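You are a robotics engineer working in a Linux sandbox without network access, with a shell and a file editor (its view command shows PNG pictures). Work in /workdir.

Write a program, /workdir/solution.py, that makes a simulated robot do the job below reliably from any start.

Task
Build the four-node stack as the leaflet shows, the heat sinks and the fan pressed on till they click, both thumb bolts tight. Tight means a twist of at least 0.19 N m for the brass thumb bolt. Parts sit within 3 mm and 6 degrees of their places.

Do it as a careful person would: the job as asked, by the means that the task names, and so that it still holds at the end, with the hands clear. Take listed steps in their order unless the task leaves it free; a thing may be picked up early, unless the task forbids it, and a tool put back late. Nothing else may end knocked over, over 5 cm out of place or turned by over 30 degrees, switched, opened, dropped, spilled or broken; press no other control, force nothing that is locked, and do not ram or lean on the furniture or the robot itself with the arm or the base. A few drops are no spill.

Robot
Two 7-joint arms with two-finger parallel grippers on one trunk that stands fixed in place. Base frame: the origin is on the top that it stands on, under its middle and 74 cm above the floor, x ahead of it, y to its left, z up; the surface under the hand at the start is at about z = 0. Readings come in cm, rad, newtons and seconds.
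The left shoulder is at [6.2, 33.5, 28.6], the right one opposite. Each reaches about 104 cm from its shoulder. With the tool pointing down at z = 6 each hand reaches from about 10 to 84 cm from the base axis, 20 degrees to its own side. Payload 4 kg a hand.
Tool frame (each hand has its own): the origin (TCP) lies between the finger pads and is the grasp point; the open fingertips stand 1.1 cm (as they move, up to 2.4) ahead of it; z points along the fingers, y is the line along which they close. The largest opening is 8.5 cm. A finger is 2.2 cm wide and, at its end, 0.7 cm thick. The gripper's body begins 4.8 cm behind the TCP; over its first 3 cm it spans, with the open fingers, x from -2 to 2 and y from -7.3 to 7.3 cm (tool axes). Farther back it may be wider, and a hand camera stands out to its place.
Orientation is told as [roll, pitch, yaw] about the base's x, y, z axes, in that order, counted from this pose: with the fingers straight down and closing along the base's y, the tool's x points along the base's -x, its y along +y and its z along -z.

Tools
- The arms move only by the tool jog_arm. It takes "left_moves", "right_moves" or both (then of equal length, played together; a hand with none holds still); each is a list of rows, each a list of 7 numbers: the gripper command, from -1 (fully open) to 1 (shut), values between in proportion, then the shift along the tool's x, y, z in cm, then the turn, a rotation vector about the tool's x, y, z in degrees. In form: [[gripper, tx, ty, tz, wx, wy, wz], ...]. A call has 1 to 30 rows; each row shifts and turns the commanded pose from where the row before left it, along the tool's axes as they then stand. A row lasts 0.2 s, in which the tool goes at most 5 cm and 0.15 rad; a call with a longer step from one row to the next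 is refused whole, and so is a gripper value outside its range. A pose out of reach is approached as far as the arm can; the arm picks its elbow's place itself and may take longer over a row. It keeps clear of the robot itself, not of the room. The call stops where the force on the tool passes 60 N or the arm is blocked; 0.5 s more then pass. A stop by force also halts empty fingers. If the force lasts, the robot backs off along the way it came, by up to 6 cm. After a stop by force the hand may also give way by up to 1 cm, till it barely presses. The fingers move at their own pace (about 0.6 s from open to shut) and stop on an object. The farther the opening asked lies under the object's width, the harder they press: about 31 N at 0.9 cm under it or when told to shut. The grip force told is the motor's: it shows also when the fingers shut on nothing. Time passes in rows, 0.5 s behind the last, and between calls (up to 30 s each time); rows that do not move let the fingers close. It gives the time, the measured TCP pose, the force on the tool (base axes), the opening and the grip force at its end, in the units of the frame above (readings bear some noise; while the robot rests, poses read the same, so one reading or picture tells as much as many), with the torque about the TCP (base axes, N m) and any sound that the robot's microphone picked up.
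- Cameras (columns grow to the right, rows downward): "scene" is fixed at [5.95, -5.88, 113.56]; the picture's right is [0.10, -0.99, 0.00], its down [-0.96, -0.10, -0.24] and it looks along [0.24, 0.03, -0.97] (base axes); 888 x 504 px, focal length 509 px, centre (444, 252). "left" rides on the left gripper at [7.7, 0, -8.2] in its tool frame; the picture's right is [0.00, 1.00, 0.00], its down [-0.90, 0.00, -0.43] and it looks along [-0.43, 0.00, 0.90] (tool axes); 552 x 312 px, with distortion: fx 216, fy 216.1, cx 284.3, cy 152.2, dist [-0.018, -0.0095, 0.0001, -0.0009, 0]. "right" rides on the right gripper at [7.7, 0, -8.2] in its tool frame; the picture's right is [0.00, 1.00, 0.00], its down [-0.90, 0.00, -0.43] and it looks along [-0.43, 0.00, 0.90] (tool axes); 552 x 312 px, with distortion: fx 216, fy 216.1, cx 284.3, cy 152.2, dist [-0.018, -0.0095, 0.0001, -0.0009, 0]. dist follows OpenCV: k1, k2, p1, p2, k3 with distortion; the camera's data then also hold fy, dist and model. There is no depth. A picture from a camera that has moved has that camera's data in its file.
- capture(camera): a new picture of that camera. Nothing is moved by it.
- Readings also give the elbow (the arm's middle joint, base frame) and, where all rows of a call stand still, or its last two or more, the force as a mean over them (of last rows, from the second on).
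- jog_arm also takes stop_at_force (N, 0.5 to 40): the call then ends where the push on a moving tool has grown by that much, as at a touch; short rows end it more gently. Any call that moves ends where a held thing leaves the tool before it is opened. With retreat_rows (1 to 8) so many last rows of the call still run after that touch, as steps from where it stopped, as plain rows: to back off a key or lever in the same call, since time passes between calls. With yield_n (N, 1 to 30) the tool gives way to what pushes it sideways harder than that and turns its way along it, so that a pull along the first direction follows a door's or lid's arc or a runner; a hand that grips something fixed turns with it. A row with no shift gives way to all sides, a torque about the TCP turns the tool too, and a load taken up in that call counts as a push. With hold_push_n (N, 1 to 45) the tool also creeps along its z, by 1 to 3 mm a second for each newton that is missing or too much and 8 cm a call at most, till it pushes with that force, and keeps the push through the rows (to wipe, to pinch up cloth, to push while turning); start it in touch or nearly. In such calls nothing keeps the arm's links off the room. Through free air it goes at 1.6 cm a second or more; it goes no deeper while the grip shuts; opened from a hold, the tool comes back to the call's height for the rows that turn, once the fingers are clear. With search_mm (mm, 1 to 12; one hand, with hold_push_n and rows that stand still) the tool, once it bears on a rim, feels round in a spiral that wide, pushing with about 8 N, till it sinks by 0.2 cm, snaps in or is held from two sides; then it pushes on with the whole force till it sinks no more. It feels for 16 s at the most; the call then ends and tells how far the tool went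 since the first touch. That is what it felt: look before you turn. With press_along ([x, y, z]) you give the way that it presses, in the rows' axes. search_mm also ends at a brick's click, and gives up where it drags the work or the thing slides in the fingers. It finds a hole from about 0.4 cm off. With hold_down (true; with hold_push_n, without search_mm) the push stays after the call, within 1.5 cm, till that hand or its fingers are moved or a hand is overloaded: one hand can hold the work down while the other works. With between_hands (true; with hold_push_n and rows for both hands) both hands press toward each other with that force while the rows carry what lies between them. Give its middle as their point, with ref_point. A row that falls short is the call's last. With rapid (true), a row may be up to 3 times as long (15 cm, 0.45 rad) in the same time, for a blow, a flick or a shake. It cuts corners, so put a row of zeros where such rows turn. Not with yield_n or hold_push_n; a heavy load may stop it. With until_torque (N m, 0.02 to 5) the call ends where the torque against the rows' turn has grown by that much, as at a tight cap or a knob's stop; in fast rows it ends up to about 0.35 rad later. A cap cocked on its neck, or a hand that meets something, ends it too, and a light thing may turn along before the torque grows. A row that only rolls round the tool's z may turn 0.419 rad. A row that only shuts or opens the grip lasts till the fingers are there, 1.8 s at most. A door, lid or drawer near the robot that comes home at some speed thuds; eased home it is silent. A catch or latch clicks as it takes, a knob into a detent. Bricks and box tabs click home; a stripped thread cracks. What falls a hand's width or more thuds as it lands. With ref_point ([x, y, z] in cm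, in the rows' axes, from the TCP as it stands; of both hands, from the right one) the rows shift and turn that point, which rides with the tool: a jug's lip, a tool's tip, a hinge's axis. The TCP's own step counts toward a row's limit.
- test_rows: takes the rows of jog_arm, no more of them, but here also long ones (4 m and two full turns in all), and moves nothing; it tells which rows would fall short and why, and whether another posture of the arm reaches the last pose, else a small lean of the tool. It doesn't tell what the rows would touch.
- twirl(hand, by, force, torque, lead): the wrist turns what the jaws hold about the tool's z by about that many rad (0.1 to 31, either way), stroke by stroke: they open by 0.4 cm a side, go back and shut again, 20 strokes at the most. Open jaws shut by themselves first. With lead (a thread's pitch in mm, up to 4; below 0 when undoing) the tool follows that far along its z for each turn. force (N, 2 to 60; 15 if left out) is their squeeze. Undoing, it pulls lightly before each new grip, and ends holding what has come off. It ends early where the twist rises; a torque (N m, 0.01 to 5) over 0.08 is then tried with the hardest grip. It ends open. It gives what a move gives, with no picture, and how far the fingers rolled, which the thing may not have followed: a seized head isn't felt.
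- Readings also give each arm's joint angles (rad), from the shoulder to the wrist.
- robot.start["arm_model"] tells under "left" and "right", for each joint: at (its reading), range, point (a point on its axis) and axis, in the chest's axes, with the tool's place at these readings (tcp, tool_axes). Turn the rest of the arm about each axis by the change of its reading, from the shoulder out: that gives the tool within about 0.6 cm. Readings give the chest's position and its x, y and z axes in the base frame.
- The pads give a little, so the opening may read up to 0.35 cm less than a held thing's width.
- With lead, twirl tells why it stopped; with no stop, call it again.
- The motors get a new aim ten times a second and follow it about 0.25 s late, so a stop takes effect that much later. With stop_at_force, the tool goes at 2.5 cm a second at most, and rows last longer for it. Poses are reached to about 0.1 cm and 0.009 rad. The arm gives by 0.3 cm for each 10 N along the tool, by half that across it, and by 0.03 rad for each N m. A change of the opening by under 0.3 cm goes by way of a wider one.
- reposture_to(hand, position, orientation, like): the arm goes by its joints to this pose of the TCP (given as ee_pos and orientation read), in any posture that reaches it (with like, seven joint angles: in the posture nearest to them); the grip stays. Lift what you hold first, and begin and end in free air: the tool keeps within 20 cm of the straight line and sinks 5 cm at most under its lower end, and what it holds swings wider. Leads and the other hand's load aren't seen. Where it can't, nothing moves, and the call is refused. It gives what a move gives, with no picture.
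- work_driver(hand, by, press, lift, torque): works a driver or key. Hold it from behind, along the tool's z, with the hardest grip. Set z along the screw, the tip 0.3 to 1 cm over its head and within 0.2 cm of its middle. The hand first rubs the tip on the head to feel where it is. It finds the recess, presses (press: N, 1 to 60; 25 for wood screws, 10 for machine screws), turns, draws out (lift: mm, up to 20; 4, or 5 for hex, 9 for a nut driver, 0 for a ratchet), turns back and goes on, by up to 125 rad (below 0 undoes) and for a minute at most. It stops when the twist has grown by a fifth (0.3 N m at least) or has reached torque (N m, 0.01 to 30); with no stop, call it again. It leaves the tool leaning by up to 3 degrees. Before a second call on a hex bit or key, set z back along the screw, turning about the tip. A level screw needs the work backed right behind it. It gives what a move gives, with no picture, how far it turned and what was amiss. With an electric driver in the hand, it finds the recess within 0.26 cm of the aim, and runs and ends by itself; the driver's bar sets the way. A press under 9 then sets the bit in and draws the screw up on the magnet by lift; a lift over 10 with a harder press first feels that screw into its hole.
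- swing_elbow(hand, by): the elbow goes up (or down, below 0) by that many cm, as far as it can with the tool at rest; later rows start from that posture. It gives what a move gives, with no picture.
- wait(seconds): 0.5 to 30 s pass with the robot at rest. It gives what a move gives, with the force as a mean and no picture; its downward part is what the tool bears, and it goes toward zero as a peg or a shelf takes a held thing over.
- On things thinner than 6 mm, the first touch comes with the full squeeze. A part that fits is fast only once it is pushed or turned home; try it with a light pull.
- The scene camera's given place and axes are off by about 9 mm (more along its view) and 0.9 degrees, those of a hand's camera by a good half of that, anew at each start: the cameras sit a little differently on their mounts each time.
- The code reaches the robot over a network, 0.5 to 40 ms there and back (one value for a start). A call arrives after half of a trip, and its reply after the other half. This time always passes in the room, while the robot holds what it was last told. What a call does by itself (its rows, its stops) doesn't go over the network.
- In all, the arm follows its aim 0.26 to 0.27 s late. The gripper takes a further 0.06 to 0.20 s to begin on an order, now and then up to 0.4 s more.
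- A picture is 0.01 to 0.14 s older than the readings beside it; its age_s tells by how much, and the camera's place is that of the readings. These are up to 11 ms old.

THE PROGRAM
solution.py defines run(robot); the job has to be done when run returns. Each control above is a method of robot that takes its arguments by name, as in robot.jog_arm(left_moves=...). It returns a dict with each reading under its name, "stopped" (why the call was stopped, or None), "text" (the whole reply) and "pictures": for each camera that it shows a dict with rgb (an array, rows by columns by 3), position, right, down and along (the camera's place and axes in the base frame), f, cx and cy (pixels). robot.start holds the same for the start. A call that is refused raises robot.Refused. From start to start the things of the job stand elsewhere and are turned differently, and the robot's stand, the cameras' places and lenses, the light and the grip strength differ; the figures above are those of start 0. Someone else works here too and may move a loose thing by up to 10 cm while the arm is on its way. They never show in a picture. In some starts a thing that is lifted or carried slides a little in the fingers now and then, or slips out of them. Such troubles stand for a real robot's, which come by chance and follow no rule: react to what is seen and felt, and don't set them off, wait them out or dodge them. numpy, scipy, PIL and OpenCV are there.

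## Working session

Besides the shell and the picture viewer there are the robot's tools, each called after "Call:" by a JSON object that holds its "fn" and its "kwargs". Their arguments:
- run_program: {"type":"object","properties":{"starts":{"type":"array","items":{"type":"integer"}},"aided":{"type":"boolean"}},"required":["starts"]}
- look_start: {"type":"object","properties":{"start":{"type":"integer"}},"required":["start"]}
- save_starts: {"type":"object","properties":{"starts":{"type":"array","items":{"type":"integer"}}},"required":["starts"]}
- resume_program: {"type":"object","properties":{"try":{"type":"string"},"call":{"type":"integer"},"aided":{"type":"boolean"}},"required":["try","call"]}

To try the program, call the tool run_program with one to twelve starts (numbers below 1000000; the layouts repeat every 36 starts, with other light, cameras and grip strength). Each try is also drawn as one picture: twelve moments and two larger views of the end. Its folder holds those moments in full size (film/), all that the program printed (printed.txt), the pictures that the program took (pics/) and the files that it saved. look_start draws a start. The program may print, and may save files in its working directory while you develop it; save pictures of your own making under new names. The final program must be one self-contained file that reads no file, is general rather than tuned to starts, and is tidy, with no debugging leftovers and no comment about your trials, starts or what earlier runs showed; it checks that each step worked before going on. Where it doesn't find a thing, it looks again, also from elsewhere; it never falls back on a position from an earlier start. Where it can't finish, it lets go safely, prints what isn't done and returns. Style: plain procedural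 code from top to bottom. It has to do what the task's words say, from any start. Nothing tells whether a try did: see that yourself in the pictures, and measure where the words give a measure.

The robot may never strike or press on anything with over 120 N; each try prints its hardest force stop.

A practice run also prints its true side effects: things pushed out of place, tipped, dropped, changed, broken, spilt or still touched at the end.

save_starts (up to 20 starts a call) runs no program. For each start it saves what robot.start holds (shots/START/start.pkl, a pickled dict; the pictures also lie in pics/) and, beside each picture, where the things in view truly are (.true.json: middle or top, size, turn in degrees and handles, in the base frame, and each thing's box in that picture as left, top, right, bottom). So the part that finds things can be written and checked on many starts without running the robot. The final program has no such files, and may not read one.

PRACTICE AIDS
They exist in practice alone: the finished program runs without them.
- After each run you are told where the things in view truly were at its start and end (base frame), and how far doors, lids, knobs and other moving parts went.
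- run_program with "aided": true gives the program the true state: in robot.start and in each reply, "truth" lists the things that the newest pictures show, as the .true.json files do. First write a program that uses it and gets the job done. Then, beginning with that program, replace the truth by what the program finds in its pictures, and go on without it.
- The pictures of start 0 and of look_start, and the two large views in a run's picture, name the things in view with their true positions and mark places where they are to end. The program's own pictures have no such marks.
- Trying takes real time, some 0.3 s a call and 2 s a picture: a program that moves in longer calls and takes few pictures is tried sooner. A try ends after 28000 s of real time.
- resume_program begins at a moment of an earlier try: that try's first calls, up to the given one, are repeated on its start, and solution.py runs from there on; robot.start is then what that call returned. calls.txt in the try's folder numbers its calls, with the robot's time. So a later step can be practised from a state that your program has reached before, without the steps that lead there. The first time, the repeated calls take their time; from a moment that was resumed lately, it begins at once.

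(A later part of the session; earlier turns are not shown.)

```bash
cd /workdir && cat src/00_head.py src/10_geometry.py src/20_models.py
```

```text
"""Builds the four-node stack: per deck a board, a drive and a heat sink, then roof, fan and bolts.

Lengths are in cm and poses are 4 x 4 matrices in the base frame. A part's own frame has x to
its right, y to its back and its origin in the middle of its underside.
"""
import cv2
import numpy as np
from scipy.optimize import least_squares
from scipy.sparse.csgraph import dijkstra
from scipy.spatial.transform import Rotation

HANDS = ("left", "right")
TOOL_DOWN = np.diag([-1.0, 1.0, -1.0])

STATE = {}    # the robot, its latest reply and where the walls are
ARMS = {}     # per hand: kinematics, commanded pose, opening, camera mount and load
MODELS = {}   # per kind of thing: its shape and what it looks like
THINGS = []   # everything that has been found on the bench
STACK = []    # the base and the parts seated on it so far
RANDOM = np.random.default_rng(0)


# ---------------------------------------------------------------- geometry

def turns(axis, angles):
    """Rotation matrices about the x (0), y (1) or z (2) axis."""
    angles = np.asarray(angles, float)
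    i, j = (axis + 1) % 3, (axis + 2) % 3
    matrix = np.zeros(angles.shape + (3, 3))
    matrix[..., axis, axis] = 1
    matrix[..., i, i] = matrix[..., j, j] = np.cos(angles)
    matrix[..., j, i] = np.sin(angles)
    matrix[..., i, j] = -np.sin(angles)
    return matrix


def pose_of(position, rotation):
    pose = np.eye(4)
    pose[:3, :3] = rotation
    pose[:3, 3] = position
    return pose


def shift(x, y, z):
    return pose_of([x, y, z], np.eye(3))


def turn(axis, degrees):
    return pose_of([0, 0, 0], turns(axis, np.radians(degrees)))


def nudge(step):
    """The pose for a shift and a rotation vector."""
    return pose_of(step[:3], Rotation.from_rotvec(step[3:]).as_matrix())


def inverse(pose):
    return np.linalg.inv(pose)


def apply(pose, points):
    return np.asarray(points, float) @ pose[:3, :3].T + pose[:3, 3]


def unit(vectors):
    return vectors / np.maximum(np.linalg.norm(vectors, axis=-1, keepdims=True), 1e-9)


def step_between(first, second):
    """Shift and rotation vector from one pose to another, in the axes of the first."""
    change = inverse(first) @ second
    return np.r_[change[:3, 3], Rotation.from_matrix(change[:3, :3]).as_rotvec()]


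def distance(first, second):
    return np.linalg.norm(first[:3, 3] - second[:3, 3])


def solids_of(boxes, pose=np.eye(4), radius=0.0):
    """Boxes (low corner, high corner) as solids: rows of centre, axes, half sizes and rounding."""
    boxes = np.array(boxes, float)
    solids = np.zeros((len(boxes), 16))
    solids[:, :3] = apply(pose, (boxes[:, :3] + boxes[:, 3:6]) / 2)
    solids[:, 3:12] = pose[:3, :3].ravel()
    solids[:, 12:15] = (boxes[:, 3:6] - boxes[:, :3]) / 2
    solids[:, 15] = radius
    return solids


def axes_of(solids):
    return solids[..., 3:12].reshape(solids.shape[:-1] + (3, 3))


def placed(solids, poses):
    """One copy of the solids for each pose."""
    poses = np.reshape(poses, (-1, 4, 4))
    copies = np.repeat(solids[None], len(poses), axis=0)
    copies[..., :3] = solids[:, :3] @ poses[:, :3, :3].transpose(0, 2, 1) + poses[:, None, :3, 3]
    copies[..., 3:12] = (poses[:, None, :3, :3] @ axes_of(solids)).reshape(len(poses), len(solids), 9)
    return copies


def extents(solids):
    return np.einsum("...ij,...j->...i", abs(axes_of(solids)), solids[..., 12:15]) + solids[..., 15:]


def gaps(first, second):
    """Lower bound of the gap within each pair of solids, by separating axes."""
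    back = axes_of(first).transpose(0, 2, 1)
    rotation = back @ axes_of(second)
    size = abs(rotation)
    offset = np.einsum("nij,nj->ni", back, second[:, :3] - first[:, :3])
    a, b = first[:, 12:15], second[:, 12:15]
    faces_a = abs(offset) - a - np.einsum("nij,nj->ni", size, b)
    faces_b = abs(np.einsum("ni,nij->nj", offset, rotation)) - b - np.einsum("ni,nij->nj", a, size)
    p, q = [1, 2, 0], [2, 0, 1]
    across = abs(offset[:, q, None] * rotation[:, p] - offset[:, p, None] * rotation[:, q])
    across -= a[:, p, None] * size[:, q] + a[:, q, None] * size[:, p]
    across -= b[:, None, p] * size[:, :, q] + b[:, None, q] * size[:, :, p]
    across = np.where(size < 0.999, across / np.sqrt(np.maximum(1 - size ** 2, 1e-3)), -99)
    gap = np.maximum(np.maximum(faces_a, faces_b).max(axis=1), across.max(axis=(1, 2)))
    return gap - first[:, 15] - second[:, 15]


def clearance(groups, obstacles, enough=3.0):
    """For each group of solids, its smallest gap to the obstacles, up to `enough`."""
    result = np.full(len(groups), float(enough))
    if not len(groups) or not len(obstacles):
        return result
    reach, size = extents(groups) + enough, extents(obstacles)
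    low, high = groups[..., :3] - reach, groups[..., :3] + reach
    near = ((obstacles[:, :3] + size > low.min(axis=(0, 1))) & (obstacles[:, :3] - size < high.max(axis=(0, 1))))
    obstacles, size = obstacles[near.all(axis=1)], size[near.all(axis=1)]
    for first in range(0, len(groups), 100):
        part = slice(first, first + 100)
        close = True
        for axis in range(3):
            close = close & (high[part, :, None, axis] > obstacles[:, axis] - size[:, axis])
            close = close & (low[part, :, None, axis] < obstacles[:, axis] + size[:, axis])
        group, solid, obstacle = np.nonzero(close)
        np.minimum.at(result, first + group, gaps(groups[first + group, solid], obstacles[obstacle]))
    return result


def ray_depths(origins, directions, solids):
    """Where each ray enters each solid, in lengths of its direction; infinite if it misses."""
    axes = axes_of(solids)
    enter, leave = -np.inf, np.inf
    for k in range(3):
        start = np.reshape(origins, (-1, 3)) @ axes[:, :, k].T - (solids[:, :3] * axes[:, :, k]).sum(axis=1)
        rate = directions @ axes[:, :, k].T + 1e-12
        half = (solids[:, 12 + k] + solids[:, 15] - 0.004) / abs(rate)
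        enter, leave = np.maximum(enter, -start / rate - half), np.minimum(leave, -start / rate + half)
    return np.where((leave > enter) & (leave > 0), enter, np.inf)


def hidden(points, eyes, solids):
    """Whether a solid stands between each point and the eye."""
    return (ray_depths(points, eyes - points, solids) < 1).any(axis=1)


# ---------------------------------------------------------------- what the things look like

# Per paint: hue and its tolerance in degrees, least and most saturation.
HUES = {"blue": (220, 25, 0.25, 1.2), "green": (125, 45, 0.2, 1.2), "yellow": (48, 11, 0.38, 1.2),
        "red": (3, 14, 0.5, 1.2), "pink": (350, 18, 0.2, 0.62), "wood": (34, 11, 0.3, 0.8),
        "brass": (40, 13, 0.58, 1.2)}
PAINTS = (*HUES, "black", "white", "grey", "print", "metal", "label", "air")
DECKS = ("blue deck", "green deck", "yellow deck", "red deck")
BOLT_HOLES = ((-5.25, 4.45), (5.25, -4.45))
RACK_SLOTS = (-6, -2, 2, 6)
BASE_HEIGHT, DECK_HEIGHT = 1.4, 2.8
ROD_LENGTH, KNOB_BOTTOM, KNOB_TOP, HOLDER_FLOOR = 13.0, 13.3, 14.6, 0.4


def block(x, y, length, width, bottom, top, paint="air"):
    return [[x - length / 2, y - width / 2, bottom, x + length / 2, y + width / 2, top, PAINTS.index(paint)]]


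def carve(blocks):
    """The boxes that remain when each block of air is cut out of the blocks listed before it."""
    boxes = []
    for new in np.array(blocks, float):
        if PAINTS[int(new[6])] != "air":
            boxes.append(new)
            continue
        whole, boxes = boxes, []
        for box in whole:
            if (np.minimum(box[3:6], new[3:6]) - np.maximum(box[:3], new[:3]) < 1e-6).any():
                boxes.append(box)
                continue
            for side in range(6):
                if (new[side] - box[side]) * (1 if side < 3 else -1) > 1e-6:
                    boxes.append(box.copy())
                    boxes[-1][(side + 3) % 6] = box[side] = new[side]
    return np.array(boxes)


def paint_at(boxes, points):
    """The paint of the last box that holds each point; -1 outside of all."""
    inside = ((points[:, None] > boxes[:, :3]) & (points[:, None] < boxes[:, 3:6])).all(axis=2)
    return np.where(inside.any(axis=1), boxes[::-1, 6][inside[:, ::-1].argmax(axis=1)], -1)


def spaced(low, high, spacing):
    count = max(round((high - low) / spacing), 1)
    return low + (np.arange(count) + 0.49) * (high - low) / count


def box_edges(boxes, spacing):
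    """Points and directions on the outer edges of the boxes and on the borders between their paints."""
    edges = []
    for box in boxes:
        for along, a, b in ((0, 1, 2), (1, 2, 0), (2, 0, 1)):
            places = spaced(box[along], box[along + 3], spacing)
            for side_a, side_b in ((a, b), (a + 3, b), (a, b + 3), (a + 3, b + 3)):
                points = np.zeros((len(places), 7))
                points[:, along], points[:, a], points[:, b], points[:, 3 + along] = places, box[side_a], box[side_b], 1
                around = np.array([paint_at(boxes, points[:, :3] + 0.02 * (i * np.eye(3)[a] + j * np.eye(3)[b]))
                                   for i in (-1, 1) for j in (-1, 1)])
                filled = (around >= 0).sum(axis=0)
                mixed = ((around >= 0) & (around != around.max(axis=0))).any(axis=0)
                edges.append(points[((filled == 1) | (mixed & (filled < 4))) & (box[along + 3] - box[along] > 0.45)])
    return np.vstack(edges)


def box_faces(boxes, spacing):
    """Points just outside the faces of the boxes, each with its paint."""
    faces = []
    for box in boxes[boxes[:, 6] <= PAINTS.index("print")]:
        for side in range(6):
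            lines = [spaced(box[k], box[k + 3], spacing) for k in range(3)]
            lines[side % 3] = [box[side] + (0.02 if side > 2 else -0.02)]
            points = np.array(np.meshgrid(*lines, box[6])).reshape(4, -1).T
            if np.delete(box[3:6] - box[:3], side % 3).min() > 0.35:
                faces.append(points[paint_at(boxes, points[:, :3]) < 0])
    return np.vstack(faces)


def ring(x, y, z, radius):
    angles = spaced(0, 2 * np.pi, min(0.3 / radius, 0.8))
    return np.array([[x + radius * np.cos(a), y + radius * np.sin(a), z, -np.sin(a), np.cos(a), 0, 0] for a in angles])


def outline(radius, bottom, top):
    """The two sides of an upright cylinder, which depend on where it is seen from."""
    return np.array([[0, 0, z, 0, 0, 1, side] for z in spaced(bottom, top, 0.35) for side in (-radius, radius)])


def add_model(kind, blocks, period, curves=(), square=True):
    """Registers a kind of thing; it looks the same every `period` degrees about its upright axis."""
    boxes = carve(blocks)
    bounds = np.r_[boxes[:, :3].min(axis=0), boxes[:, 3:6].max(axis=0)]
    spacing = 0.12 * np.sqrt((bounds[3:5] - bounds[:2]).max())
    edges = list(curves) + [box_edges(boxes, spacing)] * square
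    MODELS[kind] = {"solids": solids_of(boxes), "hull": solids_of([bounds]), "period": period,
                    "edges": RANDOM.permutation(np.vstack(edges)),
                    "faces": RANDOM.permutation(box_faces(boxes, 2 * spacing))}


def corner_posts(height, paint):
    posts = [block(side * x, y, 1.5, 1.5, 0.3, height, paint) for x, y in BOLT_HOLES for side in (-1, 1)]
    return sum(posts + [block(x, y, 1.0, 1.0, 0.3, height) for x, y in BOLT_HOLES], [])


def corner_pins(height, paint):
    return block(-5.25, -4.45, 0.8, 0.8, height, height + 0.6, paint) + block(5.25, 4.45, 0.5, 0.5, height, height + 0.6, paint)


def build_part_models():
    add_model("base", block(0, 0, 14, 12.8, 0, BASE_HEIGHT, "grey") + corner_pins(BASE_HEIGHT, "grey"), 360,
              [ring(x, y, BASE_HEIGHT, 0.33) for x, y in BOLT_HOLES])
    for kind in DECKS:
        paint = kind.split()[0]
        blocks = block(0, 0, 12, 10.4, 0, 0.3, paint) + corner_posts(DECK_HEIGHT, paint) + corner_pins(DECK_HEIGHT, paint)
        blocks += block(0, 3.9, 7.8, 1.8, 0.3, 1.2, paint) + block(0, 3.9, 7.15, 1.25, 0.3, 1.2)
        add_model(kind, sum((block(x, -1.7, 0.8, 3.2, 0, 0.3) for x in (-2.4, -0.8, 0.8)), blocks), 360)
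    blocks = block(0, 0, 8.5, 5.6, 0, 0.16, "green") + block(-0.95, 2.4, 4.9, 0.5, 0.16, 0.4, "label")
    blocks += block(-1.2, 0, 3.34, 2.74, 0.16, 0.58, "label") + block(-1.2, 0, 2.92, 2.32, 0.16, 0.58)
    for part in ((-1.2, 0, 2.4, 1.8, 0.16, 0.34), (3.4, -1.82, 1.9, 1.46, 0.16, 1.66), (3.4, -0.03, 1.9, 1.45, 0.16, 1.66),
                 (3.4, 1.86, 1.9, 1.58, 0.16, 1.51), (-2.8, -2.45, 0.78, 0.63, 0.16, 0.42), (-1.2, -2.45, 0.78, 0.63, 0.16, 0.42)):
        blocks += block(*part, "metal")
    add_model("board", blocks, 360, [ring(x, y, 0.16, 0.17) for x in (-3.85, 1.95) for y in (-2.4, 2.4)])
    blocks = block(0, 0, 7, 1.1, 0, 2.2, "metal") + block(0, 0, 4.4, 1.1, 0.6, 1.62, "black")
    add_model("drive", blocks, 180)
    add_model("heat sink", block(0, 0, 2.8, 2.2, 0, 1.3, "black"), 180)
    blocks = block(0, 0, 12, 10.4, 0, 0.3, "white") + corner_posts(1.0, "white") + block(0, 0, 5.68, 5.68, 0.3, 1.1, "white")
    add_model("roof", blocks + block(0, 0, 5.15, 5.15, 0.3, 1.1) + block(0, 0, 4.2, 4.2, 0, 0.3), 360)
    add_model("fan", block(0, 0, 5, 5, 0, 2, "black"), 90, [ring(0, 0, 2, 0.97)])
    blocks = block(0, 0, 0.36, 0.36, 0, KNOB_BOTTOM, "metal") + block(0, 0, 1.68, 1.68, KNOB_BOTTOM, KNOB_TOP, "brass")
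    add_model("bolt", blocks, 30, [ring(0, 0, KNOB_TOP, 1.22), ring(0, 0, KNOB_BOTTOM, 1.22),
                                   outline(1.22, KNOB_BOTTOM, KNOB_TOP), outline(0.27, 0, ROD_LENGTH)], square=False)
    MODELS["bolt"]["hull"] = solids_of(block(0, 0, 0.6, 0.6, 0, KNOB_BOTTOM) + block(0, 0, 2.4, 2.4, KNOB_BOTTOM, KNOB_TOP))
    for kind, half, y, z, paint in (("base", 1.6, -5.7, BASE_HEIGHT, "print"), ("roof", 1.6, -4.25, 0.3, "print"),
                                    ("drive", 3.2, 0, 2.2, "grey")):
        stripe = [[x, y, z + 0.02, PAINTS.index(paint)] for x in np.linspace(-half, half, 12)]
        MODELS[kind]["faces"] = np.vstack([stripe, MODELS[kind]["faces"]])
    label = np.linalg.norm(MODELS["fan"]["faces"][:, :3] - [0, 0, 2], axis=1) < 0.95
    MODELS["fan"]["faces"][label, 3] = PAINTS.index("white")


def build_fixture_models():
    ridges = [block(0, y, 16, 1.2, 0.6, 1.6, "pink") for y in (-8.8, -3.4, 3.4, 8.8)]
    add_model("mat", sum(ridges, block(0, 0, 16, 21.5, 0, 0.6, "pink")), 180)
    slots = [block(0, y, 7.25, 1.35, 0.5, 1.3) for y in RACK_SLOTS]
    add_model("rack", sum(slots, block(0, 0, 8.8, 15.6, 0, 1.3, "wood")), 180)
    add_model("holder", block(0, 0, 9, 3.6, 0, 4.45, "grey"), 180)
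    add_model("leaflet", block(0.1, 0, 0.2, 42, 0, 30, "print"), 360)
    add_model("clutter", block(0, 0, 3, 3, 0, 4, "grey"), 90)
```

```bash
cd /workdir && cat src/30_arm.py src/40_camera.py
```

```text
# ---------------------------------------------------------------- the arms

def call(name, **arguments):
    """Runs a control of the robot and keeps its readings."""
    STATE["reply"] = getattr(STATE["robot"], name)(**arguments)
    return STATE["reply"]


def reading(hand, name):
    return np.array(STATE["reply"][f"{hand}_{name}"], float)


def tool_pose(hand):
    rotation = Rotation.from_euler("xyz", reading(hand, "orientation")).as_matrix()
    return pose_of(reading(hand, "ee_pos"), rotation @ TOOL_DOWN)


def other(hand):
    return HANDS[hand == "left"]


def learn_arm(hand):
    """Turns the given arm model back to its zero posture, in which the arm points straight up."""
    start = STATE["robot"].start
    model = start["arm_model"][hand]
    points, axes = np.array(model["point"] + [model["tcp"]]), unit(np.array(model["axis"]))
    tool = np.array(model["tool_axes"]).T
    for i in range(6, -1, -1):
        back = Rotation.from_rotvec(-axes[i] * model["at"][i]).as_matrix()
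        points[i + 1:] = points[i] + (points[i + 1:] - points[i]) @ back.T
        axes[i + 1:] = axes[i + 1:] @ back.T
        tool = back @ tool
    ARMS[hand] = {"points": points + start["chest position"], "signs": np.sign(axes.sum(axis=1)),
                  "tool": np.round(tool), "limits": np.array(model["range"])[:, 1], "aim": tool_pose(hand),
                  "grip": -1.0, "load": None, "mount": np.eye(4), "offsets": []}


def link_poses(hand, joints):
    """Poses of the seven links and of the tool, for each row of joint angles."""
    arm = ARMS[hand]
    angles = np.reshape(joints, (-1, 7)) * arm["signs"]
    poses = np.tile(np.eye(4), (len(angles), 8, 1, 1))
    rotation, position = np.eye(3), arm["points"][0]
    for i in range(7):
        rotation = rotation @ turns(1 if i % 2 else 2, angles[:, i])
        poses[:, i, :3, :3], poses[:, i, :3, 3] = rotation, position
        position = position + rotation @ (arm["points"][i + 1] - arm["points"][i])
    poses[:, 7, :3, :3], poses[:, 7, :3, 3] = rotation @ arm["tool"], position
    return poses


def solve_joints(hand, poses, swing):
    """Joint angles for each tool pose with the third joint at `swing`, and whether they are usable."""
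    arm = ARMS[hand]
    points, poses = arm["points"], np.reshape(poses, (-1, 4, 4))
    upper, fore = points[3, 2] - points[1, 2], points[5, 2] - points[3, 2]
    out, back = points[2, 1] - points[0, 1], points[5, 1] - points[2, 1]
    wrist = poses[:, :3, 3] - poses[:, :3, 2] * (points[7, 2] - points[5, 2]) - [*points[0, :2], points[1, 2]]
    third = np.full(len(poses), float(swing))
    a, b = 2 * upper * fore, 2 * out * fore * np.sin(swing)
    rest = (wrist ** 2).sum(axis=1) - upper ** 2 - fore ** 2 - out ** 2 - back ** 2 - 2 * out * back * np.cos(swing)
    fourth = np.arctan2(b, a) + np.arccos(np.clip(rest / np.hypot(a, b), -1, 1))
    local = np.c_[fore * np.sin(fourth), back + 0 * fourth, fore * np.cos(fourth)] @ turns(2, swing).T + [0, out, upper]
    ahead = np.sqrt(np.maximum(wrist[:, 0] ** 2 + wrist[:, 1] ** 2 - local[:, 1] ** 2, 0))
    first = np.arctan2(wrist[:, 1], wrist[:, 0]) - np.arctan2(local[:, 1], ahead)
    second = np.arctan2(ahead, wrist[:, 2]) - np.arctan2(local[:, 0], local[:, 2])
    forearm = turns(2, first) @ turns(1, second) @ turns(2, third) @ turns(1, fourth)
    bend = forearm.transpose(0, 2, 1) @ poses[:, :3, :3] @ arm["tool"].T
    side = np.where(abs(np.arctan2(bend[:, 1, 2], bend[:, 0, 2])) < 2.3, 1, -1)
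    joints = np.c_[first, second, third, fourth, np.arctan2(side * bend[:, 1, 2], side * bend[:, 0, 2]),
                   side * np.arccos(np.clip(bend[:, 2, 2], -1, 1)),
                   np.arctan2(side * bend[:, 2, 1], -side * bend[:, 2, 0])] * arm["signs"]
    usable = (abs(joints) < arm["limits"] - [0.3, 0.2, 0.2, 0.05, 0.2, 0.06, 0.15]).all(axis=1)
    return joints, usable & (fourth > 0.35) & (ahead > 8) & (abs(joints[:, 5]) > 0.2)


def finger_reach(opening):
    """How far the fingertips stand ahead of the TCP at this opening."""
    return np.sqrt(5.75 ** 2 - (opening / 2 - 0.55) ** 2) - 3.32


def finger_solids(narrow, wide):
    """The room that the two fingers take between two openings, in the tool frame."""
    tip = max(finger_reach(narrow), finger_reach(wide))
    boxes = [[-1.1, narrow / 2, tip - 1.4, 1.1, wide / 2 + 0.8, tip],
             [-1.1, narrow / 2, tip - 3.7, 1.1, wide / 2 + 1.05, tip - 1.4]]
    return np.vstack([solids_of(boxes), solids_of(boxes, turn(2, 180))])


def hand_solids(opening):
    """The gripper without its fingers, with cameras and wrist, in the tool frame."""
    tip, side = finger_reach(opening), opening / 2
    wide = max(side + 3.1, 6.7)
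    links = [[-2, side - 0.1, tip - 5.4, 2, side + 1.6, tip - 3.6], [-1.4, side, tip - 5.9, 1.4, side + 3.1, tip - 4.4]]
    body = [[-2, -4, -10.3, 2, 4, -4.8], [-2, -wide, -9.3, 2, wide, -5.2], [-2, -side - 4, -5.5, 2, side + 4, tip - 5.9],
            [-5.8, -2, -12, -3, 2, -8.3], [6.4, -2.1, -11.5, 10, 2.1, -8.0], [3, -1, -12.6, 7, 1, -10.2],
            [3, -4.6, -17, 7.7, 4.6, -13.6]]
    return np.vstack([solids_of(links), solids_of(links, turn(2, 180)), solids_of(body),
                      solids_of([[0, 0, -31, 0, 0, -12.5]], radius=3.9)])


def link_solids(poses):
    """Upper arm, elbow, forearm and wrist as capsules, for each set of link poses."""
    capsules = ((2, [0, 0, -3, 0, 0, 21], 5.5), (3, [0, -3, 0, 0, 3, 0], 4.8),
                (4, [0, 0, -21, 0, 0, 6], 4.8), (5, [0, -2.5, 0, 0, 2.5, 0], 3.9))
    return np.hstack([placed(solids_of([box], radius=radius), poses[:, link]) for link, box, radius in capsules])


def robot_solids(hand, with_other=True):
    """What this arm has to avoid of the robot: the columns, the mast and the other arm."""
    solids = [solids_of([[-10, -4.5, 0, 5, 4.5, 13]]), solids_of([[-9, 0, 0, -1, 0, 100]], radius=2.5)]
    for arm in ARMS.values():
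        x, y, top = *arm["points"][0, :2], arm["points"][1, 2]
        solids += [solids_of([[x, y, 0, x, y, top]], radius=4.8), solids_of([[x, y, top - 4, x, y, top]], radius=7)]
    if with_other:
        poses = link_poses(other(hand), reading(other(hand), "joint angles"))
        tool = np.vstack([hand_solids(8.5), finger_solids(0, 8.5)])
        solids += [link_solids(poses)[0], placed(tool, poses[:, 7])[0]]
    solids = np.vstack(solids)
    solids[:, 15] += 1.0
    return solids


def wall_solids():
    return solids_of([[-60, STATE["side wall"] - 30, -9, 120, STATE["side wall"], 150],
                      [STATE["back wall"], -150, -9, STATE["back wall"] + 30, 150, 150]])


def thing_solids(things, shape="hull"):
    return np.vstack([np.zeros((0, 16))] + [placed(MODELS[t["kind"]][shape], t["pose"])[0] for t in things])


def standing(*apart):
    """The things that no hand holds, apart from those named."""
    apart += tuple(arm["load"] for arm in ARMS.values())
    return [thing for thing in THINGS if not any(thing is one for one in apart)]


def travel_clearance(hand, joints, with_other=True):
    """The free space around the arm, its hand and its load, for each row of joint angles."""
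    load, opening = ARMS[hand]["load"], float(reading(hand, "opening"))
    tool = [hand_solids(opening), finger_solids(opening, opening)]
    if load:
        tool.append(placed(MODELS[load["kind"]]["hull"], load["in hand"])[0])
    poses = link_poses(hand, joints)
    links = link_solids(poses)
    links[..., 15] += 0.5
    room = np.vstack([wall_solids(), solids_of([[-9, -150, -9, 120, 150, 0]]), thing_solids(standing()),
                      robot_solids(hand, with_other)])
    return clearance(np.hstack([links, placed(np.vstack(tool), poses[:, 7])]), room)


def postures(hand, *lines):
    """For lists of tool poses, postures that reach all of a line with the links clear, and which exist."""
    room = np.vstack([wall_solids(), robot_solids(hand, False),
                      thing_solids([thing for thing in THINGS if "leaflet" in thing["kind"]])])
    lines = np.reshape(lines, (len(lines), -1, 4, 4))
    best, found = np.zeros(lines.shape[:2] + (7,)), np.zeros(lines.shape[1], bool)
    for swing in (0, 0.3, -0.3, 0.6, -0.6):
        wanted = np.flatnonzero(~found)
        joints, usable = map(np.array, zip(*[solve_joints(hand, poses[wanted], swing) for poses in lines]))
        good = usable.all(axis=0) & (abs(joints - joints[0]).max(axis=(0, 2)) < 0.9)
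        for row in joints:
            good[good] = clearance(link_solids(link_poses(hand, row[good])), room) > 1.2
        best[:, wanted[good]] = joints[:, good]
        found[wanted[good]] = True
    return best, found


def sweep(hand, start, end):
    """Postures along a move by the joints, about 2 cm apart at the hand."""
    ends = link_poses(hand, [start, end])[:, 7]
    count = 3 + int(distance(*ends) / 2 + abs(end - start).max() * 7)
    return np.linspace(start, end, count)


def find_route(hand, start, goal, spare):
    """The shortest clear chain of joint moves through raised and `spare` random postures, or None."""
    ends = link_poses(hand, [start, goal])[:, 7]
    nodes = [start, goal]
    for joints, pose in zip((start, goal), ends):
        raised = [shift(0, 0, rise) @ pose for rise in (3, 7, 12, 18, 26)]
        raised += [pose @ shift(0, 0, -back) for back in (6, 14)]
        for _ in range(spare):
            away = shift(*RANDOM.uniform([-18, -18, 0], [12, 18, 28]))
            raised.append(away @ pose @ nudge(np.r_[0, 0, 0, RANDOM.normal(0, [0.2, 0.2, 0.7])]))
        found, usable = solve_joints(hand, raised, joints[2] * ARMS[hand]["signs"][2])
        nodes += list(found[usable])
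    nodes += [np.r_[node[:6], roll] for node in nodes[:16] for roll in (start[6], goal[6])]
    nodes = np.array(nodes)
    free = travel_clearance(hand, nodes)
    keep = np.r_[True, True, free[2:] > min(1.5, free[:2].min())]
    nodes, free = nodes[keep], np.minimum(free[keep] - 0.25, 1.8)
    change = abs(nodes[:, None] - nodes)
    cost = change.max(axis=2) + 0.3 * change[..., :6].sum(axis=2) + 0.3
    checked = set()
    for _ in range(60 + 10 * spare):
        before = dijkstra(cost, indices=0, return_predecessors=True)[1]
        if before[1] < 0:
            break
        route = [1]
        while route[0]:
            route.insert(0, before[route[0]])
        for a, b in zip(route, route[1:]):
            if (a, b) not in checked:
                checked.add((a, b))
                path = sweep(hand, nodes[a], nodes[b])
                steps = np.arange(len(path))
                needed = np.minimum(np.minimum(free[a] + 0.1 * steps, free[b] + 0.1 * steps[::-1]), 1.8)
                if (travel_clearance(hand, path) < needed).any():
                    cost[a, b] = cost[b, a] = np.inf
                    break
        else:
            return nodes[route]
    return None


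def reposture(hand, start, end):
    """One move by the joints, in halves where the tool would stray far from a straight line."""
    path = link_poses(hand, sweep(hand, start, end))[:, 7]
    points = path[:, :3, 3]
    bulge = np.linalg.norm(points - np.linspace(points[0], points[-1], len(points)), axis=1).max()
    if bulge > 10 or points[:, 2].min() < points[[0, -1], 2].min() - 3:
        return reposture(hand, start, (start + end) / 2) and reposture(hand, (start + end) / 2, end)
    orientation = Rotation.from_matrix(path[-1, :3, :3] @ TOOL_DOWN).as_euler("xyz")
    try:
        reply = call("reposture_to", hand=hand, position=points[-1].tolist(), orientation=orientation.tolist(),
                     like=end.tolist())
    except STATE["robot"].Refused:
        return False
    arrived = not reply["stopped"] and distance(tool_pose(hand), path[-1]) < 1
    ARMS[hand]["aim"] = path[-1] if arrived else tool_pose(hand)
    return arrived


def follow_route(hand, goal):
    """Moves the arm to a posture around everything known; tells whether it got there."""
    for spare in (0, 12, 40):
        start = reading(hand, "joint angles")
        if abs(goal - start).max() < 0.01:
            return True
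        route = find_route(hand, start, goal, spare)
        if route is not None and all(reposture(hand, a, b) for a, b in zip(route, route[1:])):
            return True
        if load_lost(hand):
            break
    return False


def park(hand):
    """Folds an arm up above its own column, turned away from the work as far as the wall allows."""
    if tool_pose(hand)[2, 3] > 48:
        return
    outward = 1 if hand == "left" else -1
    roll = reading(hand, "joint angles")[6]
    options = np.array([[outward * bearing * ARMS[hand]["signs"][0], -0.25, 0, 1.35, 0, 1.75, last]
                        for last in (roll, 0) for bearing in (0.3, 0, -0.2)])
    follow_route(hand, options[np.argmax(travel_clearance(hand, options))])


def travel(hand, goal):
    park(other(hand))
    return follow_route(hand, goal)


def jog(hand, rows, **options):
    rows = [[ARMS[hand]["grip"], *map(float, row)] for row in rows]
    return call("jog_arm", **{f"{hand}_moves": rows}, **options)


def move_line(hand, goal, pace=2.0, **options):
    """Moves the tool straight to a pose, `pace` cm a row; tells whether it went all the way."""
    arm = ARMS[hand]
    start, step = arm["aim"], step_between(arm["aim"], goal)
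    count = int(np.clip(np.ceil(max(np.linalg.norm(step[:3]) / pace, np.linalg.norm(step[3:]) / 0.08)), 1, 30))
    rows = [np.r_[Rotation.from_rotvec(-step[3:] * i / count).apply(step[:3]), np.degrees(step[3:])] / count
            for i in range(count)]
    reply = jog(hand, rows, **options)
    short = bool(reply["stopped"]) or "out of reach" in reply["text"]
    done = step_between(start, tool_pose(hand))[:3] @ step[:3] / max(step[:3] @ step[:3], 1e-9)
    arm["aim"] = start @ nudge(step * np.clip(done, 0, 1)) if short else goal
    return not short


def set_opening(hand, opening):
    ARMS[hand]["grip"] = float(np.clip(1 - opening / 4.25, -1, 1))
    jog(hand, np.zeros((1, 6)))
    return float(reading(hand, "opening"))


def load_lost(hand):
    """Whether the fingers have closed past the thing that they should hold."""
    load = ARMS[hand]["load"]
    return bool(load) and reading(hand, "opening") < load["width"] - 0.45


# ---------------------------------------------------------------- pictures

def make_view(hand, picture):
    """A hand camera's picture with its geometry and the pixels that the robot does not cover."""
    given = pose_of(picture["position"], Rotation.from_matrix(
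        np.array([picture["right"], picture["down"], picture["along"]]).T).as_matrix())
    offsets = ARMS[hand]["offsets"]
    offsets.append(step_between(given, tool_pose(hand)))
    view = {"hand": hand, "rgb": np.array(picture["rgb"], np.uint8), "given": given,
            "tool": given @ nudge(np.mean(offsets, axis=0)), "opening": float(reading(hand, "opening")),
            "focal": np.array([picture["f"], picture.get("fy", picture["f"])]),
            "centre": np.array([picture["cx"], picture["cy"]]) - 0.5,
            "lens": np.array(picture.get("dist", np.zeros(5)), float), "robot": robot_solids(hand)}
    return view


def camera_pose(view):
    return view["given"] @ ARMS[view["hand"]]["mount"]


def to_pixels(view, local):
    """Pixels of points given in the camera's frame; far outside the picture for those it can't see."""
    depth = np.maximum(local[..., 2], 1e-3)
    x, y = local[..., 0] / depth, local[..., 1] / depth
    k1, k2, p1, p2, k3 = view["lens"]
    square = np.minimum(x * x + y * y, 2.6)
    scale = 1 + square * (k1 + square * (k2 + square * k3)) + 2 * np.clip(p1 * y + p2 * x, -0.01, 0.01)
    return np.stack([x * scale + p2 * square, y * scale + p1 * square], axis=-1) * view["focal"] + view["centre"]


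def project(view, points):
    return to_pixels(view, apply(inverse(camera_pose(view)), points))


def to_rays(view, pixels):
    """Directions of pixels in the camera's frame."""
    flat = ((np.reshape(pixels, (-1, 2)) - view["centre"]) / view["focal"]).reshape(-1, 1, 2)
    return unit(np.c_[cv2.undistortPoints(flat, np.eye(3), view["lens"])[:, 0], np.ones(len(flat))])


def sample(image, pixels, method=cv2.INTER_LINEAR):
    """The image's values at a table of pixels; zero outside of it."""
    return cv2.remap(image, np.clip(pixels, -9, 9999).astype(np.float32), None, method)


def open_pixels(view):
    """1 where the picture shows the bench and not the gripper, an arm or a leaflet."""
    if "open" not in view:
        height, width = view["rgb"].shape[:2]
        grid = np.dstack(np.meshgrid(np.arange(1, width, 3), np.arange(1, height, 3)))
        camera = camera_pose(view)
        gripper = np.vstack([finger_solids(view["opening"], view["opening"]), hand_solids(view["opening"])[:7]])
        robot = view["robot"].copy()
        robot[:, 15] = np.maximum(robot[:, 15] - 1.8, 0)
        solids = np.vstack([placed(gripper, view["tool"])[0], robot])
        rays = to_rays(view, grid) @ camera[:3, :3].T
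        covered = np.isfinite(ray_depths(camera[:3, 3], rays, solids)).any(axis=1)
        for thing in THINGS:
            if "leaflet" in thing["kind"]:
                depth = ray_depths(camera[:3, 3], rays, thing_solids([thing])).min(axis=1)
                covered |= np.isfinite(depth) & (camera[2, 3] + np.minimum(depth, 999) * rays[:, 2] > 2.5)
        mask = cv2.resize((~covered).reshape(grid.shape[:2]).astype(np.uint8), (width, height),
                          interpolation=cv2.INTER_NEAREST)
        view["open"] = cv2.erode(mask, np.ones((5, 5)), borderType=cv2.BORDER_CONSTANT, borderValue=0)
    return view["open"]


def take_view(hand):
    """Lets the arm settle and takes a picture."""
    call("wait", seconds=0.5)
    view, load = make_view(hand, STATE["robot"].capture(camera=hand)["pictures"][hand]), ARMS[hand]["load"]
    if load:
        load["pose"] = view["tool"] @ load["in hand"]
    return view


def look_at(hand, point, ranges, unlike=(), slant=0.35):
    """Takes a picture of a point from one of the given ranges, from another side than the views named."""
    camera = inverse(nudge(np.mean(ARMS[hand]["offsets"], axis=0)))
    poses, cost = [], []
    for rank, reach in enumerate(ranges):
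        spot = apply(camera, unit(np.array([0, -0.2, 1])) * reach)
        for yaw in range(0, 360, 20):
            for pitch, roll in ((0, 0), (18, 0), (-15, 0), (0, 18), (0, -18), (35, 0), (-30, 0), (15, 32), (15, -32)):
                rotation = (turn(2, yaw) @ turn(1, pitch) @ turn(0, roll))[:3, :3] @ TOOL_DOWN
                poses.append(pose_of(point - rotation @ spot, rotation))
                cost.append(0.5 * rank + 0.01 * np.hypot(pitch, roll))
    poses = np.array(poses)
    joints, found = postures(hand, poses)
    joints, cameras, cost = joints[0, found], poses[found] @ camera, np.array(cost)[found]
    sights = unit(cameras[:, :3, 3] - point)
    cost += 3 * abs(np.arccos(sights[:, 2]) - slant) + 0.6 * abs(joints - reading(hand, "joint angles")).max(axis=1)
    for view in unlike:
        earlier = camera_pose(view)
        cost += 8 * np.maximum(0.55 - np.linalg.norm(sights - unit(earlier[:3, 3] - point), axis=1), 0)
        cost += 1.2 * np.maximum(cameras[:, :3, 0] @ earlier[:3, 0], 0)
    screens = np.vstack([thing_solids(standing()), robot_solids(hand, False)])
    screens = screens[screens[:, 2] + extents(screens)[:, 2] > point[2] + 3]
    for corner in ([2, 0, 1], [-2, 0, 1], [0, 2, 1], [0, -2, 1]):
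        cost += hidden(np.tile(point + corner, (len(cost), 1)), cameras[:, :3, 3], screens)
    order = np.argsort(cost)
    for first in range(0, len(order), 40):
        batch = joints[order[first:first + 40]]
        for goal in batch[travel_clearance(hand, batch, False) > 1.8][:2]:
            if travel(hand, goal):
                view, load = take_view(hand), ARMS[hand]["load"]
                view["robot"] = np.vstack([view["robot"], thing_solids([load] if load else [])])
                return view
            if load_lost(hand):
                return None
    return None


def wall_foot(views, axis, lines, along):
    """Of lines across the bench, listed from the wall inward, the one where the wall's warm colour ends."""
    points = np.zeros((len(lines), len(along), 3))
    points[..., axis], points[..., 1 - axis] = lines[:, None], along
    falls, weights = np.zeros(len(lines) - 8), np.zeros(len(lines) - 8)
    for view in views:
        pixels = project(view, points)
        colour = sample(view["rgb"].astype(np.float32), pixels)
        warmth = (colour[..., 0] - colour[..., 2]) / (colour.sum(axis=2) + 20)
        seen = sample(open_pixels(view), pixels, cv2.INTER_NEAREST) > 0
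        seen = seen[:-8] & seen[8:]
        falls += (np.clip(warmth[:-8] - warmth[8:], -0.12, 0.12) * seen).sum(axis=1)
        weights += seen.sum(axis=1)
    fall = np.convolve(falls / (weights + 0.2 * len(along)), np.hanning(11) / 5, "same")
    first = np.argmax(fall > 0.6 * fall.max())
    return lines[4 + first + np.argmax(fall[first:first + 10])]


def find_walls(views):
    """The bench stands in a corner: finds the wall to its right and the one behind it."""
    side = wall_foot(views, 1, np.arange(-115, ARMS["right"]["points"][0, 1] - 5, 0.25), np.arange(10, 65, 0.5))
    STATE["side wall"] = side
    STATE["back wall"] = wall_foot(views, 0, np.arange(95, 60, -0.25), side + np.arange(1, 18, 0.25))


def survey(spots):
    """Pictures of the given spots of the bench, each from two sides, by the arm that stands better to it."""
    views = []
    for hand in HANDS[::-1]:
        mine = [np.array([x, y, 0.0]) for x, y, hands in spots if hand in hands]
        first = [look_at(hand, spot, (31, 37, 44)) for spot in mine]
        second = [look_at(hand, spot, (31, 37, 44), [view] if view else [])
                  for spot, view in zip(mine[::-1], first[::-1])]
        views += [view for view in first + second if view]
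    return views


def bench_spots():
    """Spots that cover the work place, with the hands that look at each."""
    spots = ((60, 12, "right"), (40, 14, "right"), (17, 16, "right"), (36, 38, "right"),
             (22, 48, "left"), (18, 68, "left"), (40, 66, "left"), (57, 74, "left"))
    return [(x, STATE["side wall"] + y, hand) for x, y, hand in spots]
```

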